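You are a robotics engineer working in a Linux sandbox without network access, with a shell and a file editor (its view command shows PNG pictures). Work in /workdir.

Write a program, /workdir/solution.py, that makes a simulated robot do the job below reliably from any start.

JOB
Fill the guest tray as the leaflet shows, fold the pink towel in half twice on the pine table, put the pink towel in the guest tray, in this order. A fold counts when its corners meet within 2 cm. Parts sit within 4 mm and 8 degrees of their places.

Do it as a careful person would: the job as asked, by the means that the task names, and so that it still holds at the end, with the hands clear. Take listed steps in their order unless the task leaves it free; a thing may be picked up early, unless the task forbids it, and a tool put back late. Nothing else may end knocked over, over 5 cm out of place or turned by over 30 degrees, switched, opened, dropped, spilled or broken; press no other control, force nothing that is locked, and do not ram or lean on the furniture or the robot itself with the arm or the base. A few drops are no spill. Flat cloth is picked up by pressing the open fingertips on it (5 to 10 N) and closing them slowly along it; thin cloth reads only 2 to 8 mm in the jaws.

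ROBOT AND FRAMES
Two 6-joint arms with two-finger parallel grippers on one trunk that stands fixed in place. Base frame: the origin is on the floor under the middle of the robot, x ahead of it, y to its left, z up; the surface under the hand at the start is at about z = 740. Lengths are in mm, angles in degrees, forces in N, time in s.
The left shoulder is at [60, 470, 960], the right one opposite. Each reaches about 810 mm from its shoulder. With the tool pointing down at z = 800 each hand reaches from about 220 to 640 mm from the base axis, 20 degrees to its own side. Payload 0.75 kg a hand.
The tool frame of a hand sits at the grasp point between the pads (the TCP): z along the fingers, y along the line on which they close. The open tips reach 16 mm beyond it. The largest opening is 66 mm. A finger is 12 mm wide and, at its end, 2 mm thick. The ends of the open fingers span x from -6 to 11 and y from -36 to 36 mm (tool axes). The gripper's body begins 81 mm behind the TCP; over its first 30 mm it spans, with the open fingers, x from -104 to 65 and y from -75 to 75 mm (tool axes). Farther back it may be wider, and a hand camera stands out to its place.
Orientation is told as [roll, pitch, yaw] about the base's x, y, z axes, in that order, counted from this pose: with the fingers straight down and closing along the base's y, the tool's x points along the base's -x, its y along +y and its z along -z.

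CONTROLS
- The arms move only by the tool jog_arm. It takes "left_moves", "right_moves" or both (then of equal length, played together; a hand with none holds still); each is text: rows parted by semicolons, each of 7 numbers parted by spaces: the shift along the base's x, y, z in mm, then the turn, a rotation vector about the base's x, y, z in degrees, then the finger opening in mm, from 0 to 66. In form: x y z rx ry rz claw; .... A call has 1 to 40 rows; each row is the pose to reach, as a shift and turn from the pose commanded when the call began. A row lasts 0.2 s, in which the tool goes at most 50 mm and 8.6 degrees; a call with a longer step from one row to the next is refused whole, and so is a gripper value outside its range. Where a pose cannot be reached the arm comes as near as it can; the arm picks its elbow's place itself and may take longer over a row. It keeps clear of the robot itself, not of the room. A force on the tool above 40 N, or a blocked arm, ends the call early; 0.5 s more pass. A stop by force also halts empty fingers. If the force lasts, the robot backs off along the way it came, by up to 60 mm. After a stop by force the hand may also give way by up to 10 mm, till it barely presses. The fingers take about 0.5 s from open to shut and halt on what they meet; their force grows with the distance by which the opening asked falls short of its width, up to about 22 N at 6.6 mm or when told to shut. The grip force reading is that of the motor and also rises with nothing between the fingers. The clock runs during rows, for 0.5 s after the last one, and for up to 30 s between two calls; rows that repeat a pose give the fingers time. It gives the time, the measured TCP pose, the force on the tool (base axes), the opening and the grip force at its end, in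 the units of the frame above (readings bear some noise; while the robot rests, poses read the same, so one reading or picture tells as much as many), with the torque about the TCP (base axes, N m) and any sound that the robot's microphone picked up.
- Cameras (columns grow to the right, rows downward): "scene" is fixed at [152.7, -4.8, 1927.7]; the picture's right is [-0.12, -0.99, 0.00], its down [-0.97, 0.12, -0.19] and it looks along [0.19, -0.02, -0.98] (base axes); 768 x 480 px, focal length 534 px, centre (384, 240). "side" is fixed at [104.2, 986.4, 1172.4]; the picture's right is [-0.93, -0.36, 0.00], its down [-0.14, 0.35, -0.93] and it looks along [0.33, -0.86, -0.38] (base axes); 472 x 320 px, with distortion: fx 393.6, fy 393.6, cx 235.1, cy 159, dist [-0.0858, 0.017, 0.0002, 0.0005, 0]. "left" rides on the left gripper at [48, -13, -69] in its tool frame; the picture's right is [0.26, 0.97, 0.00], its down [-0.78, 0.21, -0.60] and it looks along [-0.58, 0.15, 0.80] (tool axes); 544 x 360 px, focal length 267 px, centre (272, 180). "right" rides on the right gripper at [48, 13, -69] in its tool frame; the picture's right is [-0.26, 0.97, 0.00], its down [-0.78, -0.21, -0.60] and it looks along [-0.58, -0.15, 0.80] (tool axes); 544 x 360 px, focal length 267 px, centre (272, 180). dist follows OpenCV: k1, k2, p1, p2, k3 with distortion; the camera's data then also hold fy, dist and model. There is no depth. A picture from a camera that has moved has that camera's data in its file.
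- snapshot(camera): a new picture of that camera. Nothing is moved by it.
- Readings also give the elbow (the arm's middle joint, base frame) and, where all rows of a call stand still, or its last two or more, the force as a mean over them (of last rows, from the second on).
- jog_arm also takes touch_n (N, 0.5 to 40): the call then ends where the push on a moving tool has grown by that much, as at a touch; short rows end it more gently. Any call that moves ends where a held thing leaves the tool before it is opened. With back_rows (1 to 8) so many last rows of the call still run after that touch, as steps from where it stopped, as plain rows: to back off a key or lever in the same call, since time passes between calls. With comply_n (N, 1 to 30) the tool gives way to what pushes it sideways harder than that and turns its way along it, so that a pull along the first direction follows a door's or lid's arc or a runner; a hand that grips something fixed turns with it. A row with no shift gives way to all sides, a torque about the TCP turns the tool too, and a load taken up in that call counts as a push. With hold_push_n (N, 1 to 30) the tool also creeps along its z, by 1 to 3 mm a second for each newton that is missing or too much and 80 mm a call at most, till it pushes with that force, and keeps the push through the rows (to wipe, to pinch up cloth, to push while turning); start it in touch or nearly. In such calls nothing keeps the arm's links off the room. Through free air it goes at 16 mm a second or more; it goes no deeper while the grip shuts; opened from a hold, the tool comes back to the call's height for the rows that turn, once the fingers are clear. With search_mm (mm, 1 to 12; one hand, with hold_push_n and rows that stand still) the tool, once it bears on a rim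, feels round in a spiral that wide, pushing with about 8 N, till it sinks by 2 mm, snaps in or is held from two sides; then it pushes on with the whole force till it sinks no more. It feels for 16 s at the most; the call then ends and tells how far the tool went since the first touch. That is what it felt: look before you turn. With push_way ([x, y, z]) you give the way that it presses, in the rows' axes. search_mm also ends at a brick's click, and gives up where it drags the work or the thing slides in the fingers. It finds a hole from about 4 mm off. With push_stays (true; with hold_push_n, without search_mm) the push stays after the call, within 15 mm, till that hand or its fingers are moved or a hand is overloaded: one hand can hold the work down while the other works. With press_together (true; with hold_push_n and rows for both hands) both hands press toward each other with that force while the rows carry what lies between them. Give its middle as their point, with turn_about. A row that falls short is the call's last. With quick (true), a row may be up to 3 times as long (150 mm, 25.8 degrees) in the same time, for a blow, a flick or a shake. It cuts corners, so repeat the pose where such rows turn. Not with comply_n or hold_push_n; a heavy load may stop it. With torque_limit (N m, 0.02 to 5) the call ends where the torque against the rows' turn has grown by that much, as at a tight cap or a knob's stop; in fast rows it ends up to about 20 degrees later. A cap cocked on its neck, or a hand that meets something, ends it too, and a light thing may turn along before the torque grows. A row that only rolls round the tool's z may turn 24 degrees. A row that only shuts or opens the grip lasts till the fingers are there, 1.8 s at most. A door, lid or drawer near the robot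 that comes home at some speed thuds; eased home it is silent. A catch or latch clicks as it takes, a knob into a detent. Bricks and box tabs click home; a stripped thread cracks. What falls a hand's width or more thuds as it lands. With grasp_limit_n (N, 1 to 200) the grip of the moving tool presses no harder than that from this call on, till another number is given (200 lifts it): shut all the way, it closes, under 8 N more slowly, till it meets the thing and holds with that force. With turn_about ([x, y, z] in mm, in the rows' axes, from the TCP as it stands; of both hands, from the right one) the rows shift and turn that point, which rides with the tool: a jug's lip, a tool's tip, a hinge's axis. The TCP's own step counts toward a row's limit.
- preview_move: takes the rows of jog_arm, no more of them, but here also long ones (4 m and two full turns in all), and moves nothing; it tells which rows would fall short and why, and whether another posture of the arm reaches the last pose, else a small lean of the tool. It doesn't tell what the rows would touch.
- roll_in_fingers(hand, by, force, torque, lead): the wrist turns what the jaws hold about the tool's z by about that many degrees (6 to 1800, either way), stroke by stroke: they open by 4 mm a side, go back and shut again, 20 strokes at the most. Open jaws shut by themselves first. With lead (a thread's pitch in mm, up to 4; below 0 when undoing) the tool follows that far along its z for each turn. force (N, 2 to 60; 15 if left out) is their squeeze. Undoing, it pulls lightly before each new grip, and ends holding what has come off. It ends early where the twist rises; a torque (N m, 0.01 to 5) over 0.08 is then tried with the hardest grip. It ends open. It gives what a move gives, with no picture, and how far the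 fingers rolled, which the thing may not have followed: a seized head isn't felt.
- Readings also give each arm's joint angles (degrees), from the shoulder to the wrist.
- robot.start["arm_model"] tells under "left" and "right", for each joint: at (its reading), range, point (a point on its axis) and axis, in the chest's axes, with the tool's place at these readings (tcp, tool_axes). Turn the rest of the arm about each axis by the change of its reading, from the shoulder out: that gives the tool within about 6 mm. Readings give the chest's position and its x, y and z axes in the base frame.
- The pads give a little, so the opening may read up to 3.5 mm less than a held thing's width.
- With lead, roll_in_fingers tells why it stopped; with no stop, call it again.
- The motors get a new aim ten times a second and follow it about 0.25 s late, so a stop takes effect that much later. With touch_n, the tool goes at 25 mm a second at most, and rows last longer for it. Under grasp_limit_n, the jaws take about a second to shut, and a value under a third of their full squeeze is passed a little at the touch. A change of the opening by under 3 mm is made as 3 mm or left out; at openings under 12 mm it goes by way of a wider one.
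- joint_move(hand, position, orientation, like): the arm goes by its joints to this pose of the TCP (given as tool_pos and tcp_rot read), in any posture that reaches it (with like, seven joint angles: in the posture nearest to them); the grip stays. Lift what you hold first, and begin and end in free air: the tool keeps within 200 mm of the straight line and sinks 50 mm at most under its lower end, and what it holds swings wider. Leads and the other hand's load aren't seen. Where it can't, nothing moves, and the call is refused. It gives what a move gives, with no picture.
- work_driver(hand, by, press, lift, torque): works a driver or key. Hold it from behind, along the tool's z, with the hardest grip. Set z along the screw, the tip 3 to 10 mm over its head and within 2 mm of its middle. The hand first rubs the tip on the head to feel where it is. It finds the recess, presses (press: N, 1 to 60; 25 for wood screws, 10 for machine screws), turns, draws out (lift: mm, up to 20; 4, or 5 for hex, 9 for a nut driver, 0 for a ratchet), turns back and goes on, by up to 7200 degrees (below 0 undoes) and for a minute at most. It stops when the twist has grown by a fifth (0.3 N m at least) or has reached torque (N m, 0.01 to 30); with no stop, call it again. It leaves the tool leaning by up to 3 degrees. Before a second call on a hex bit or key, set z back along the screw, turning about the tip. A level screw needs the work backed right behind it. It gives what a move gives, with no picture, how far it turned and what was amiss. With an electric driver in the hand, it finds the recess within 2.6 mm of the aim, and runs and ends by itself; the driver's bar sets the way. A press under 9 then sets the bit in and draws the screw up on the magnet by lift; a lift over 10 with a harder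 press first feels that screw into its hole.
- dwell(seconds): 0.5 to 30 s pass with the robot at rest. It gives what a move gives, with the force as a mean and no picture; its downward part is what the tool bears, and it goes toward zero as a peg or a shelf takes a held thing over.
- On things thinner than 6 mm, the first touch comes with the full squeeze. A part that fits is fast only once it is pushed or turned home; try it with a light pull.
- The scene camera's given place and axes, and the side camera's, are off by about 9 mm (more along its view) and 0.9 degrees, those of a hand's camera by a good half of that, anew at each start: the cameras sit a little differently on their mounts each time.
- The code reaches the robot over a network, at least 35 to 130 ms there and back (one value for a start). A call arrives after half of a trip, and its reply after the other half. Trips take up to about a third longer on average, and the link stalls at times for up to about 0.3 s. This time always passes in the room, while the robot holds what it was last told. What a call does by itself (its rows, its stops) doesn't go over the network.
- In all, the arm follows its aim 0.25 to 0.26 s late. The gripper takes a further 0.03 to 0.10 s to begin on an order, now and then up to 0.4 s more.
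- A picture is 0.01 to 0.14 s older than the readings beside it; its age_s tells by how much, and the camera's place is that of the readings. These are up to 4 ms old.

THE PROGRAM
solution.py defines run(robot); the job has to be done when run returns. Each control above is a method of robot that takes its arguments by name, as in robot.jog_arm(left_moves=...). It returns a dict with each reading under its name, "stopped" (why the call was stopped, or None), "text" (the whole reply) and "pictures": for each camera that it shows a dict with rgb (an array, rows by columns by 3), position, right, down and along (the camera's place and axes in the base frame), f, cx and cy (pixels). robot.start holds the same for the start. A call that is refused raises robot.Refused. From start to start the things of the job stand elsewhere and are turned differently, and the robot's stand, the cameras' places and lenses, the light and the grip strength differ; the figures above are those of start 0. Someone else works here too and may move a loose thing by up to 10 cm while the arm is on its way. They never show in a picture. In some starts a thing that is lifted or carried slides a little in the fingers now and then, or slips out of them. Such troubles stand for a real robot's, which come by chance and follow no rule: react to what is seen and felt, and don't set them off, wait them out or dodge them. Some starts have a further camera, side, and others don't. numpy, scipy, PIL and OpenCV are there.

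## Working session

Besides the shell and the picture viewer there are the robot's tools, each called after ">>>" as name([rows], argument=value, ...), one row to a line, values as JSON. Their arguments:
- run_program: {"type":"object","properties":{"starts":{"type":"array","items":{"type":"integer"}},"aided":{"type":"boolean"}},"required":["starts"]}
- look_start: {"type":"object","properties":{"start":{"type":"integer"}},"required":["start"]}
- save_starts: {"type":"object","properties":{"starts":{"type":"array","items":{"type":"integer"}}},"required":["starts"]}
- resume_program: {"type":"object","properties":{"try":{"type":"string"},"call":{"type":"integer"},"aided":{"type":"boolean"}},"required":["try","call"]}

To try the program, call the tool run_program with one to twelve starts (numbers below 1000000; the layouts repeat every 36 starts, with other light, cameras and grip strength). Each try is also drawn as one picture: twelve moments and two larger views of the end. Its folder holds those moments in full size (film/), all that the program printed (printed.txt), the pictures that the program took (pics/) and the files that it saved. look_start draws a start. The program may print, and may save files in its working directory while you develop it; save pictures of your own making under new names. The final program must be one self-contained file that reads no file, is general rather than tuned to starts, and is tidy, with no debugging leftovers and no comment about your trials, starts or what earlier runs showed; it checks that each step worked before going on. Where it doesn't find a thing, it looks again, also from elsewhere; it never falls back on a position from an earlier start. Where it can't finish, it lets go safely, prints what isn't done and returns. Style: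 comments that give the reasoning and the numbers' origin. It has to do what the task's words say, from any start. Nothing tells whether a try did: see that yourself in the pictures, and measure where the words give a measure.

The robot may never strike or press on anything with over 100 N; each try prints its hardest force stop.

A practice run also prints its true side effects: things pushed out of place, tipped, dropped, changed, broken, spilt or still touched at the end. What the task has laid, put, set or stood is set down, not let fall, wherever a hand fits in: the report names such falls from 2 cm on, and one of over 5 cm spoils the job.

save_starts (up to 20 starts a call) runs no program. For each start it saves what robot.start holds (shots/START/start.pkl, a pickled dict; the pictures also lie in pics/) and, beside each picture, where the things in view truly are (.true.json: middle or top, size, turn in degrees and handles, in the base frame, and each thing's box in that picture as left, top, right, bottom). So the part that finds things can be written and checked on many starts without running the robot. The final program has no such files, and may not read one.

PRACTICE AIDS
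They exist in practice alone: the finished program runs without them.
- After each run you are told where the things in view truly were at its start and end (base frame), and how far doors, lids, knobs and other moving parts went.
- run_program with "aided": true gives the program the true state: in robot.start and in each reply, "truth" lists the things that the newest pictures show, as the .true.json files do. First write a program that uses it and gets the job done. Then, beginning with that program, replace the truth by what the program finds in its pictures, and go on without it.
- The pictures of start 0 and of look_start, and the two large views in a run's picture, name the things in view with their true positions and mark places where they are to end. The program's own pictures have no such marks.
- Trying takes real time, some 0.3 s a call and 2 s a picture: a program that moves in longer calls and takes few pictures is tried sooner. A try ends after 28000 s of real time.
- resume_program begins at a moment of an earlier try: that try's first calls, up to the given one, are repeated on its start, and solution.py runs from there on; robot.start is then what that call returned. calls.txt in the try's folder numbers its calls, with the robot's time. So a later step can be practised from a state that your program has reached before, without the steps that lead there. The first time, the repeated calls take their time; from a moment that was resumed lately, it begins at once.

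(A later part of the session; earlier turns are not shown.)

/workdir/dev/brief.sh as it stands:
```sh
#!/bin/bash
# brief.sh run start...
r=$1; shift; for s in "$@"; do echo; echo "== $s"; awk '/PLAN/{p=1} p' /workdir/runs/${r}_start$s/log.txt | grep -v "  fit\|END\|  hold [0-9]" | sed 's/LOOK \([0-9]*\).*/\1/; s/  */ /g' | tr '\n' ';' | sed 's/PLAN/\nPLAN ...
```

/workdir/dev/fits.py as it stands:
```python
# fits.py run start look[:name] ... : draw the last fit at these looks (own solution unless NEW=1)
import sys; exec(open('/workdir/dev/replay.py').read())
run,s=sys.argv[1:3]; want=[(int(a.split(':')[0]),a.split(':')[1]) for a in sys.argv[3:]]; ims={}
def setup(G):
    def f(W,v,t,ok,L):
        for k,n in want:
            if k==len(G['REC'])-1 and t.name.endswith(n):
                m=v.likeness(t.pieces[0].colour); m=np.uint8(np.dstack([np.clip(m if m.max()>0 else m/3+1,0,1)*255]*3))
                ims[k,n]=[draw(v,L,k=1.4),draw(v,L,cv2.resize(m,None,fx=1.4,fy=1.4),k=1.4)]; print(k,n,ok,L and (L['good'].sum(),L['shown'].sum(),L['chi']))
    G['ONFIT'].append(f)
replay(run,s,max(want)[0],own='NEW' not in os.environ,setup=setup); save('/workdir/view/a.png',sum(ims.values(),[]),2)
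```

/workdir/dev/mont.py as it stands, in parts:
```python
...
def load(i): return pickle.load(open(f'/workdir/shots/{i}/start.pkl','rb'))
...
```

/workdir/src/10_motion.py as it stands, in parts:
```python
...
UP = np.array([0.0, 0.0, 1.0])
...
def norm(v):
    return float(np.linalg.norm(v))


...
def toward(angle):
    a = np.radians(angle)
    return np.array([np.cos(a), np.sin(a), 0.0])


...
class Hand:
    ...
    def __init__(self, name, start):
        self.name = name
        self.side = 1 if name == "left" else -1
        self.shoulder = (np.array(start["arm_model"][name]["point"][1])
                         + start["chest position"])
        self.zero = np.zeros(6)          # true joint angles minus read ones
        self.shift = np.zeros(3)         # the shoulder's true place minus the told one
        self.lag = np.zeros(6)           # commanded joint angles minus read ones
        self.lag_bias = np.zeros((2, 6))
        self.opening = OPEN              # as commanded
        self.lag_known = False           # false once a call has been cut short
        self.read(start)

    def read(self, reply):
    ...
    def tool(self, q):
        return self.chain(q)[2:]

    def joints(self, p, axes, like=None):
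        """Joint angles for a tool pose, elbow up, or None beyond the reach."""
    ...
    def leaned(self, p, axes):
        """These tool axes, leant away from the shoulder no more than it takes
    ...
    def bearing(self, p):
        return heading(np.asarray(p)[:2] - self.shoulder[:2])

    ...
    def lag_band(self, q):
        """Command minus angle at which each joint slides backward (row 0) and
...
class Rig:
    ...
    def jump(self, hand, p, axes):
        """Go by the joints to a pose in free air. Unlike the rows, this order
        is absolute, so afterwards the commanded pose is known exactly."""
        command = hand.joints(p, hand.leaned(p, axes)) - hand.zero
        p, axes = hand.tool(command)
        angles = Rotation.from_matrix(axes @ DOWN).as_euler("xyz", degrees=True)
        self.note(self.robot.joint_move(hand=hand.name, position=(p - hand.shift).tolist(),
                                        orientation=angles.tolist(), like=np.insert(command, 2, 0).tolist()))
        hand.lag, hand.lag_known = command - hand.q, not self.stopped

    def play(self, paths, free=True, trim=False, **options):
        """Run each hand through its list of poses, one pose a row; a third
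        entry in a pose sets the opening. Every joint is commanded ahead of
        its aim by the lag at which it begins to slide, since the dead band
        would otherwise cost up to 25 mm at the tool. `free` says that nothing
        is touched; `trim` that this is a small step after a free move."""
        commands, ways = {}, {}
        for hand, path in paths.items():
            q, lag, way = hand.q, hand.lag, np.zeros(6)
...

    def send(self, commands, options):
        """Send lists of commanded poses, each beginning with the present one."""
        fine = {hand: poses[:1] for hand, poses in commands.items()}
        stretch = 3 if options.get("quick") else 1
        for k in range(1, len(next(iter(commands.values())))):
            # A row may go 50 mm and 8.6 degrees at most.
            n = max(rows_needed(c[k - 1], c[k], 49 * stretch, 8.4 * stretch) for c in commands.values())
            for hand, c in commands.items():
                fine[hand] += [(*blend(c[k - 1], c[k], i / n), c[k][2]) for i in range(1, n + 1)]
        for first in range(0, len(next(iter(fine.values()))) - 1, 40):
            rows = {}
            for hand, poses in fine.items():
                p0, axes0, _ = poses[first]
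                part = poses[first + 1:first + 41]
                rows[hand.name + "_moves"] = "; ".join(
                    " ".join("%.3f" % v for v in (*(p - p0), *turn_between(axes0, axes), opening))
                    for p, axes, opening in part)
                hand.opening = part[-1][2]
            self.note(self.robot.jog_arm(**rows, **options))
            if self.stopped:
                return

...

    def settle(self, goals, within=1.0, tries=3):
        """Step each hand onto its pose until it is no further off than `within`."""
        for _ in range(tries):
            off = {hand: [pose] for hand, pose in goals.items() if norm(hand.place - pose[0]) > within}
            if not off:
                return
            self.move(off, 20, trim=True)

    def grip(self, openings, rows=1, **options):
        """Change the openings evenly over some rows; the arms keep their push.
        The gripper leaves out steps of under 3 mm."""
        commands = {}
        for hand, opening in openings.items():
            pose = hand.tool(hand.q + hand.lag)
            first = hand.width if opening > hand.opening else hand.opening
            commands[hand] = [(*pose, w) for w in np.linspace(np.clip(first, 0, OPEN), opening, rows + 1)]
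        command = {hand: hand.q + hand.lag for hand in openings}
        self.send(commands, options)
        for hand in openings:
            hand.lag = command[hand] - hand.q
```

```bash
cd /workdir && f=runs/014_start0/log.txt; grep "^A\|^C" $f; grep "^B [125]" $f
```

```text
A [-0.11 -0.06  0.32 -0.00 -0.76 -0.31]
A [-0.03 -0.01  0.05  0.00 -0.35 -0.03]
A [-0.01 -0.01  0.01  0.00 -0.30 -0.01]
A [ 0.00 -0.01 -0.03  0.00 -0.26  0.00]
A [-0.05 -0.05 -0.02  0.00 -0.23 -0.05]
C 1 3 [ 0.01 -1.84 -0.70  0.12  0.34  0.16] [-0.03 -0.04  0.14  0.12 -0.30  0.21] [-0.20 -0.20  0.40]
C 1 3 [ 0.06 -1.91 -0.92  0.12  0.64  0.21] [-0.00 -0.18 -0.01  0.12 -0.12  0.24] [-0.60 -0.40 -1.10]
C 1 3 [ 0.04 -1.80 -1.13  0.13  0.74  0.29] [-0.00 -0.06  0.02  0.12 -0.26  0.24] [-0.80 -0.40 -0.30]
C 3 3 [-0.04 -1.72 -0.85  0.12  0.38  0.11] [-0.05 -0.16  0.30  0.12 -0.34  0.19] [ 0.50  0.00  0.40]
C 3 3 [ 0.01 -1.67 -0.62  0.12  0.09  0.16] [-0.05 -0.09  0.01  0.12 -0.22  0.19] [-0.80 -0.10 -0.50]
C 3 3 [-0.03 -1.96 -0.71  0.12  0.47  0.12] [-0.04 -0.34  0.19  0.12 -0.15  0.20] [ 0.30 -0.10 -1.20]
C 1 8 [-0.04 -2.13 -0.61  0.12  0.54  0.11] [-0.04  0.11 -0.17  0.12 -0.14  0.20] [-1.40 -0.20 -0.10]
C 1 8 [-0.05 -1.61 -0.96  0.12  0.37  0.19] [-0.09 -0.19  0.06  0.12 -0.07  0.15] [-0.10  0.20 -0.90]
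C 1 8 [-0.02 -1.70 -0.95  0.13  0.45  0.23] [-0.05 -0.05 -0.09  0.12 -0.06  0.19] [-0.80 -0.10 -0.70]
B 1 0.30 [-0.02  0.21 -0.01 -0.00  0.11 -0.22] lag -0.22
B 1 0.60 [-0.02  0.23  0.04 -0.00  0.03 -0.22] lag 0.05
B 1 0.90 [-0.03  0.56  0.04 -0.00  0.10 -0.33] lag 0.02
B 1 1.20 [-0.04  1.00  0.03 -0.00  0.17 -0.33] lag -0.12
B 1 1.50 [-0.02  1.20  0.02 -0.00  0.08 -0.32] lag -0.01
B 1 1.80 [-0.03  1.50  0.05 -0.00  0.15 -0.32] lag -0.01
B 1 2.10 [ 0.01  1.98 -0.00 -0.00  0.12 -0.29] lag -0.19
B 1 2.40 [-0.01  2.08 -0.01 -0.00  0.13 -0.30] lag 0.00
B 1 2.10 [-0.01  2.09 -0.00 -0.00  0.11 -0.30] lag -0.31
B 1 1.80 [ 0.07  2.12 -0.06  0.12  0.24 -0.20] lag -0.63
B 1 1.50 [ 0.02  2.14 -0.08  0.24  0.24 -0.29] lag -0.95
B 1 1.20 [ 0.04  2.09 -0.01  0.00  0.13 -0.16] lag -1.20
B 1 0.90 [ 0.12  2.07 -0.01  0.01  0.14  0.01] lag -1.48
B 1 0.60 [ 0.07  2.07 -0.04  0.11  0.17 -0.48] lag -1.79
B 1 0.30 [ 0.05  1.78 -0.07  0.10  0.19 -0.51] lag -1.79
B 1 0.00 [ 0.05  1.72 -0.03  0.11  0.11 -0.51] lag -2.03
B 1 -0.30 [ 0.02  1.29 -0.01  0.11  0.12 -0.53] lag -1.91
B 1 -0.60 [ 0.06  0.83 -0.06  0.11  0.13 -0.50] lag -1.74
B 1 -0.90 [ 0.06  0.82 -0.10  0.11  0.19 -0.50] lag -2.03
B 1 -1.20 [ 0.05  0.27  0.01  0.11  0.02 -0.51] lag -1.78
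B 1 -1.50 [ 0.01  0.09  0.05  0.11  0.15 -0.55] lag -1.91
B 1 -1.80 [ 0.03 -0.17 -0.08  0.11  0.15 -0.53] lag -1.94
B 1 -2.10 [ 0.05 -0.61 -0.09  0.11  0.09 -0.51] lag -1.81
B 1 -2.40 [ 0.00 -0.75 -0.05  0.11  0.20 -0.55] lag -1.97
B 1 -2.70 [-0.00 -1.21 -0.02  0.12  0.13 -0.56] lag -1.80
B 1 -3.00 [ 0.02 -1.55 -0.05  0.12  0.10 -0.54] lag -1.77
B 1 -2.70 [ 0.01 -1.60 -0.01  0.23  0.01 -0.51] lag -1.42
B 1 -2.40 [ 0.01 -1.60 -0.02  0.23  0.02 -0.61] lag -1.11
B 1 -2.10 [ 0.00 -1.62 -0.02  0.12  0.04 -0.66] lag -0.80
B 1 -1.80 [-0.00 -1.62 -0.00  0.12 -0.08 -0.67] lag -0.50
B 1 -1.50 [-0.00 -1.63  0.03  0.12 -0.11 -0.66] lag -0.19
B 1 -1.20 [ 0.01 -1.35 -0.01  0.12  0.06 -0.65] lag -0.16
B 1 -0.90 [-0.01 -1.29  0.11  0.12 -0.22 -0.67] lag 0.08
B 1 -0.60 [ 0.03 -0.91  0.08  0.12 -0.17 -0.63] lag -0.00
B 1 -0.30 [ 0.00 -0.57  0.07  0.11 -0.09 -0.66] lag -0.04
B 1 0.00 [-0.02 -0.30  0.08  0.11 -0.07 -0.68] lag -0.01
B 2 0.15 [ 0.02  0.14  0.05 -0.00  0.01  0.02] lag -0.26
B 2 0.30 [ 0.01  0.19  0.01 -0.00  0.10  0.01] lag -0.07
B 2 0.45 [-0.01  0.19  0.14 -0.00  0.07 -0.01] lag -0.05
B 2 0.60 [-0.01  0.23  0.12 -0.00  0.16 -0.01] lag 0.12
B 2 0.75 [-0.00  0.22  0.48 -0.00 -0.01  0.00] lag -0.09
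B 2 0.90 [-0.01  0.34  0.44 -0.01  0.12 -0.01] lag 0.10
B 2 1.05 [ 0.00  0.27  0.72 -0.01  0.01  0.01] lag -0.03
B 2 1.20 [ 0.02  0.28  1.04 -0.01 -0.02  0.02] lag -0.20
B 2 1.05 [ 0.02  0.33  1.00 -0.01  0.07  0.02] lag -0.31
B 2 0.90 [ 0.02  0.34  1.00 -0.01  0.05  0.02] lag -0.46
B 2 0.75 [ 0.02  0.34  0.96 -0.01  0.10  0.02] lag -0.58
B 2 0.60 [ 0.01  0.36  0.60 -0.01  0.34  0.02] lag -0.36
B 2 0.45 [ 0.06  0.35  0.56  0.11  0.29  0.01] lag -0.47
B 2 0.30 [ 0.01  0.33  0.49  0.11  0.27 -0.05] lag -0.55
B 2 0.15 [ 0.01  0.43  0.23 -0.01  0.34  0.02] lag -0.44
B 2 0.00 [-0.05  0.39  0.01 -0.01  0.50 -0.04] lag -0.37
B 2 -0.15 [-0.04  0.41 -0.04 -0.12  0.53  0.02] lag -0.47
B 2 -0.30 [-0.06  0.39 -0.06 -0.00  0.17  0.05] lag -0.60
B 2 -0.45 [-0.04  0.41 -0.09 -0.00  0.18  0.06] lag -0.72
B 2 -0.60 [-0.04  0.42 -0.15 -0.00  0.23  0.06] lag -0.81
B 2 -0.75 [-0.02  0.41 -0.49 -0.00  0.28  0.08] lag -0.62
B 2 -0.90 [ 0.03  0.44 -0.79  0.00  0.46  0.13] lag -0.47
B 2 -0.75 [ 0.11  0.40 -0.74 -0.11  0.34  0.27] lag -0.37
B 2 -0.60 [ 0.11  0.43 -0.79 -0.11  0.36  0.27] lag -0.17
B 2 -0.45 [ 0.08  0.44 -0.62 -0.12  0.18  0.24] lag -0.19
B 2 -0.30 [ 0.09  0.43 -0.59 -0.12  0.16  0.24] lag -0.07
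B 2 -0.15 [ 0.09  0.46 -0.38 -0.12  0.12  0.25] lag -0.13
B 2 0.00 [ 0.12  0.43 -0.20 -0.12  0.08  0.27] lag -0.16
B 5 0.15 [ 0.00 -0.02  0.02  0.00 -0.01  0.00] lag 0.30
B 5 0.30 [ 0.00 -0.02  0.02  0.00 -0.01  0.00] lag 0.45
B 5 0.45 [ 0.01 -0.05 -0.02  0.01  0.37  0.51] lag 0.10
B 5 0.60 [ 0.01 -0.04 -0.05  0.01  0.39  0.51] lag 0.25
B 5 0.75 [ 0.01 -0.02 -0.08  0.01  0.40  0.50] lag 0.40
B 5 0.90 [ 0.03 -0.03 -0.07 -0.09  0.40  1.17] lag -0.12
B 5 1.05 [ 0.03 -0.02 -0.10 -0.09  0.42  1.17] lag 0.03
B 5 1.20 [ 0.11 -0.01 -0.11 -0.09  0.43  1.25] lag 0.10
B 5 1.05 [ 0.12 -0.01 -0.12 -0.09  0.43  1.27] lag -0.07
B 5 0.90 [ 0.12  0.01 -0.14 -0.09  0.43  1.27] lag -0.22
B 5 0.75 [ 0.12 -0.05 -0.06 -0.09  0.31  1.27] lag -0.37
B 5 0.60 [ 0.20 -0.02 -0.06  0.01  0.28  0.79] lag -0.04
B 5 0.45 [ 0.14 -0.02 -0.06  0.13  0.28  0.58] lag 0.02
B 5 0.30 [-0.04 -0.01 -0.08  0.12  0.28  0.40] lag 0.05
B 5 0.15 [-0.04 -0.00 -0.06  0.00  0.26  0.25] lag 0.05
B 5 -0.00 [-0.06 -0.00 -0.06  0.00  0.26  0.24] lag -0.09
B 5 -0.15 [-0.06 -0.00 -0.06  0.00  0.26  0.24] lag -0.24
B 5 -0.30 [-0.06 -0.01 -0.03  0.00  0.24  0.24] lag -0.39
B 5 -0.45 [-0.03 -0.04  0.02 -0.11  0.23  0.23] lag -0.53
B 5 -0.60 [-0.03  0.01 -0.03 -0.11  0.32  0.23] lag -0.68
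B 5 -0.75 [-0.01  0.01 -0.04 -0.01  0.32 -0.61] lag 0.01
B 5 -0.90 [ 0.00  0.03 -0.06 -0.02  0.33 -0.69] lag -0.06
B 5 -0.75 [-0.06 -0.03  0.02  0.10  0.21 -0.81] lag 0.21
B 5 -0.60 [-0.06 -0.03  0.02  0.10  0.21 -0.81] lag 0.36
B 5 -0.45 [ 0.00 -0.03 -0.01 -0.12  0.23 -0.13] lag -0.16
B 5 -0.30 [ 0.00 -0.03 -0.01 -0.12  0.23 -0.13] lag -0.01
B 5 -0.15 [ 0.00 -0.03 -0.01 -0.12  0.23 -0.13] lag 0.14
B 5 -0.00 [ 0.02 -0.02 -0.01 -0.12  0.23 -0.12] lag 0.27
```

```bash
cd /workdir
cat > dev/sl.py <<'EOF'
import sys,pickle,numpy as np
run,s,hn,name=sys.argv[1:5]; a,b=int(sys.argv[5]),int(sys.argv[6])
C=pickle.load(open(f'/workdir/runs/{run}_start{s}/calls.pkl','rb'))
for i in range(a,b+1):
    n,k,r=C[i]; t=[t for t in r.get('truth') or [] if t['name'].endswith(name) and 'top' not in t]
    t=t and (t[0]['centre'],t[0].get('tilt'))
    if n=='snapshot': print(i,'snap',k['camera'],t)
    else: print(i,n[:3],len(k.get(hn+'_moves','').split(';')),r['time'],r[hn+'_tool_pos'],'w',r[hn+'_width'],r[hn+'_finger_force'],t or '',r['stopped'] or '',[l for l in r['text'].split('\n') if 'sound' in l or 'heard' in l])
EOF
python3 dev/sl.py 013 2 left lotion 227 236; grep -n "PLAN guest lotion left tilt 0" -A1 runs/013_start2/log.txt;  python3 dev/sl.py 013 2 left lotion 305 335
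```

```text
227 jog 1 286.5 [635.6, 157.5, 796.9] w 56.1 0.0 ([641.0, 166.0, 780.0], 0)  []
228 jog 1 287.3 [639.3, 160.1, 805.4] w 56.1 0.1 ([641.0, 166.0, 780.0], 0)  []
229 jog 4 289.2 [640.6, 159.4, 808.1] w 28.6 23.0 ([642.0, 166.0, 780.0], 0)  []
230 jog 2 290.3 [640.2, 158.5, 826.6] w 28.6 22.7 ([641.0, 165.0, 799.0], 1)  []
231 snap left ([642.0, 165.0, 799.0], 1)
232 jog 14 293.8 [322.5, 211.7, 823.4] w 19.5 20.8 ([340.0, 218.0, 780.0], 4)  []
233 snap left ([340.0, 218.0, 780.0], 4)
234 jog 1 295.0 [321.9, 211.6, 822.9] w 31.5 0.0 ([342.0, 219.0, 780.0], 0)  []
235 jog 16 298.8 [218.7, 631.2, 1019.2] w 31.5 0.1 ([342.0, 219.0, 780.0], 0)  []
236 snap scene ([342.0, 219.0, 780.0], 0)
466:PLAN guest lotion left tilt 0 w 30 spot [260. -20. 740.]
467-LOOK 107 left t=385.5 call 300
--
482:PLAN guest lotion left tilt 0 w 30 spot [260. -20. 740.]
483-LOOK 112 left t=404.6 call 315
305 snap left ([342.0, 219.0, 780.0], 0)
306 jog 2 390.9 [342.0, 211.5, 797.6] w 55.6 0.0 ([342.0, 219.0, 780.0], 0)  []
307 jog 1 391.7 [342.9, 212.6, 798.3] w 55.6 0.0 ([342.0, 219.0, 780.0], 0)  []
308 jog 4 393.4 [340.0, 213.2, 798.8] w 28.8 22.8 ([341.0, 218.0, 780.0], 1)  []
309 jog 2 394.5 [343.8, 207.7, 836.6] w 20.4 3.7 ([344.0, 212.0, 784.0], 1)  []
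310 snap left ([344.0, 212.0, 785.0], 1)
311 jog 1 395.6 [344.0, 206.9, 838.0] w 32.1 0.1 ([345.0, 213.0, 780.0], 0)  []
312 jog 15 399.3 [219.3, 628.2, 1034.9] w 32.1 0.0 ([345.0, 213.0, 780.0], 0)  []
313 snap scene ([345.0, 213.0, 780.0], 0)
314 jog 14 404.6 [350.1, 201.8, 911.1] w 56.1 0.1 ([345.0, 213.0, 780.0], 0)  []
315 snap left ([345.0, 213.0, 780.0], 0)
316 jog 5 406.4 [347.4, 203.0, 857.0] w 56.1 0.1 ([345.0, 213.0, 780.0], 0)  []
317 snap left ([345.0, 213.0, 780.0], 0)
318 jog 2 407.6 [345.7, 206.2, 843.5] w 56.1 0.0 ([345.0, 213.0, 780.0], 0)  []
319 jog 4 409.0 [347.2, 203.8, 807.5] w 56.1 0.1 ([345.0, 213.0, 780.0], 0)  []
320 snap left ([345.0, 213.0, 780.0], 0)
321 jog 1 410.0 [345.0, 205.0, 797.6] w 56.1 0.2 ([345.0, 213.0, 780.0], 0)  []
322 jog 1 410.8 [344.9, 205.7, 796.0] w 56.1 0.1 ([345.0, 213.0, 780.0], 0)  []
323 jog 4 412.3 [342.5, 206.9, 795.9] w 28.6 22.6 ([342.0, 212.0, 780.0], 0)  []
324 jog 2 413.3 [346.8, 202.7, 831.5] w 28.6 23.3 ([347.0, 208.0, 815.0], 1)  []
325 snap left ([347.0, 208.0, 816.0], 1)
326 jog 12 416.5 [261.2, -31.8, 825.1] w 19.7 23.2 ([262.0, -24.0, 780.0], 1)  []
327 snap left ([262.0, -24.0, 780.0], 1)
328 jog 1 417.6 [260.8, -31.6, 821.8] w 31.7 0.1 ([262.0, -23.0, 780.0], 0)  []
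329 jog 21 422.4 [220.6, 632.1, 1030.7] w 31.7 0.0 ([262.0, -23.0, 780.0], 0)  []
330 snap scene ([262.0, -23.0, 780.0], 0)
331 jog 1 427.6 [220.9, 632.8, 1031.6] w 31.7 0.1 ([262.0, -23.0, 780.0], 0)  []
332 snap right ([262.0, -23.0, 780.0], 0)
333 jog 1 429.1 [220.8, 633.1, 1031.8] w 31.7 0.1 ([262.0, -23.0, 780.0], 0)  []
334 snap right ([262.0, -23.0, 780.0], 0)
335 jog 1 430.1 [220.9, 633.2, 1032.0] w 31.7 0.0 ([262.0, -23.0, 780.0], 0)  []
```

```bash
cd /workdir && python3 - <<'EOF'
import re
def sub(f,a,b,n=1):
    s=open(f).read(); assert s.count(a)>=1,(f,a); open(f,'w').write(s.replace(a,b) if n==0 else s.replace(a,b,n))
f='src/10_motion.py'
sub(f,'''        self.lag_bias = np.zeros((2, 6))
''','''        self.lag_bias = np.zeros((2, 6))
        self.forward = np.ones(6, int)   # the way that each joint last went
        self.extra = np.zeros(6)         # the lag that lag_band did not foresee, last time in free air
''')
s=open(f).read()
a=s.index('    def play(self'); b=s.index('    def send(self')
s=s[:a]+'''    def play(self, paths, free=True, **options):
        """Run each hand through its list of poses, one pose a row; a third
        entry in a pose sets the opening. Every joint is commanded ahead of
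        its aim by the lag at which it begins to slide, since the dead band
        would otherwise cost up to 25 mm at the tool. `free` says that nothing
        is touched, so that the lag at the end can be learnt from."""
        commands, ends, each = {}, {}, np.arange(6)
        for hand, path in paths.items():
            q, last = hand.q, hand.place
            commands[hand] = [(*hand.tool(q + hand.lag), hand.opening)]
            for pose in path:
                aim = hand.joints(pose[0], hand.leaned(pose[0], pose[1]), q + hand.zero) - hand.zero
                hand.forward = np.where(np.abs(aim - q) > 0.1, aim > q, hand.forward)
                q = np.where(np.abs(aim - q) > 0.1, aim, q)
                hand.extra, last = hand.extra * np.exp(-norm(pose[0] - last) / 200), pose[0]
                command = aim + hand.lag_band(aim)[hand.forward, each] + hand.extra
                commands[hand].append((*hand.tool(command), pose[2] if len(pose) > 2 else commands[hand][-1][2]))
            ends[hand] = (command, np.abs(aim - hand.q) > 1)
        self.send(commands, options)
        for hand, (command, moved) in ends.items():
            hand.lag = command - hand.q
            foreseen = hand.lag_band(hand.q)[hand.forward, each]
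            if options.get("hold_push_n") or self.stopped:
                # The command was cut short and has been set to where the tool is.
                hand.lag, hand.lag_known = np.zeros(6), False
            elif free:
                learnt = 0.2 * moved * np.clip(hand.lag - foreseen, -0.6, 0.6)
                hand.lag_bias[hand.forward, each] += learnt
                hand.extra = np.clip(hand.lag - foreseen - learnt, -1.5, 1.5)

'''+s[b:]
a=s.index('    def settle(self'); b=s.index('    def grip(self')
s=s[:a]+'''    def settle(self, hand, pose, within=1.0, tries=3):
        """Come down onto a pose again until the hand is no further off than
        `within`, or twice that in height. A joint that turns back for a small
        step misses by up to 5 mm, but the same approach repeats to 0.7 mm."""
        aside = 3 * toward(hand.bearing(pose[0]) + 90)
        for _ in range(tries):
            if norm((hand.place - pose[0]) * [1, 1, 0.5]) <= within:
                return
            self.play({hand: [(pose[0] + height * UP + share * aside, pose[1])
                              for height, share in ((14, 1), (16, 1), (9, 0.5), (3, 0), (0, 0))]})

'''+s[b:]
open(f,'w').write(s)
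sub(f,'''        hand.lag, hand.lag_known = command - hand.q, not self.stopped
''','''        hand.lag, hand.lag_known, hand.extra = command - hand.q, not self.stopped, np.zeros(6)
''')
EOF
python3 - <<'EOF'
import pickle,numpy as np
# what does a stop do to the commanded pose of each hand?
for s in (2,3,19):
    C=pickle.load(open(f'/workdir/runs/013_start{s}/calls.pkl','rb'))
    for i,(n,k,r) in enumerate(C):
        if r.get('stopped'):
            print(s,i,r['stopped'],list(k)); 
            for j in range(i-2,i+5):
                if C[j][0]!='snapshot': print('  ',j,C[j][0],[x for x in C[j][1]],C[j][2]['left_tool_pos'],C[j][2]['right_tool_pos'])
EOF
```

```text
2 112 stopped in row 6 (left hand): the held thing left the tool; the commanded pose is now the measured one ['left_moves']
   110 jog_arm ['left_moves'] [477.1, 242.2, 779.5] [231.3, -627.0, 1022.0]
   112 jog_arm ['left_moves'] [423.9, 184.8, 836.2] [231.3, -627.0, 1022.0]
   113 jog_arm ['left_moves'] [423.8, 184.7, 836.2] [231.3, -627.0, 1022.0]
   114 jog_arm ['left_moves'] [221.8, 634.9, 1027.4] [231.4, -627.1, 1022.1]
   115 joint_move ['hand', 'position', 'orientation', 'like'] [220.4, 635.6, 1019.8] [231.4, -627.1, 1022.1]
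3 53 stopped in row 1 (right hand): the held thing left the tool; the commanded pose is now the measured one ['right_moves']
   51 jog_arm ['right_moves'] [233.1, 627.2, 1021.0] [344.1, 12.1, 786.6]
   53 jog_arm ['right_moves'] [233.1, 627.2, 1021.0] [344.5, 13.4, 792.2]
   54 jog_arm ['right_moves'] [233.1, 627.2, 1021.0] [344.4, 13.6, 792.1]
   55 jog_arm ['right_moves'] [233.2, 627.3, 1021.0] [234.9, -623.4, 1024.8]
   56 joint_move ['hand', 'position', 'orientation', 'like'] [233.2, 627.3, 1021.0] [233.4, -625.8, 1020.4]
```

```bash
cd /workdir && dev/brief.sh 013 19 | head -5; grep -A14 -m1 PLAN runs/013_start19/log.txt; python3 dev/fits.py 013 19 12:dish 13:dish 14:dish
```

```text
== 19

PLAN soap dish left tilt 48 w 3.2 spot [316. -64. 740.];14;FAILED the soap dish is not where it was;15;
PLAN soap dish left tilt 48 w 3.2 spot [312. -64. 740.];18;FAILED the soap dish is not where it was;19;
PLAN soap dish left tilt 48 w 3.2 spot [316. -64. 740.]
LOOK 12 left t=33.1 call 23
   fit soap dish True 26/26/26 chi 0.2 sd 0.20 err [5.4 3.2 0.2] yaw -0.4 tilt 0.0/0
LOOK 13 left t=34.6 call 25
   fit soap dish True 50/50/56 chi 0.7 sd 0.31 err [5.  3.  0.2] yaw -0.4 tilt 0.0/0
LOOK 14 left t=38.1 call 30
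   fit soap dish False 13/38/53 chi 0.4 sd 0.52 
FAILED the soap dish is not where it was
LOOK 15 scene t=42.4 call 32
   fit guest tray True 248/254/254 chi 0.1 sd 0.18 err [3.1 2.5 0.1] yaw -0.1 tilt 0.1/0
   fit soap dish True 46/46/46 chi 0.2 sd 0.14 err [5.  3.  0.2] yaw -0.4 tilt 0.0/0
   fit guest soap True 59/59/59 chi 0.8 sd 0.33 err [ 4.1  3.1 -0. ] yaw -0.1 tilt 0.1/0
   fit tumbler True 34/34/34 chi 1.6 sd 0.18 err [ 2.4  2.1 -0.3] tilt 0.0/0
   fit guest shampoo True 23/25/25 chi 0.1 sd 0.38 err [ 4.9  3.5 -0.6] tilt 0.1/0
   fit guest lotion True 22/22/22 chi 0.4 sd 0.11 err [ 4.5  3.1 -0.6] tilt 0.0/0
12 dish True (np.int64(26), np.int64(26), np.float64(0.22750511014508562))
13 dish True (np.int64(50), np.int64(50), np.float64(0.704128106303941))
14 dish False (np.int64(13), np.int64(38), np.float64(0.4199408437898935))
```

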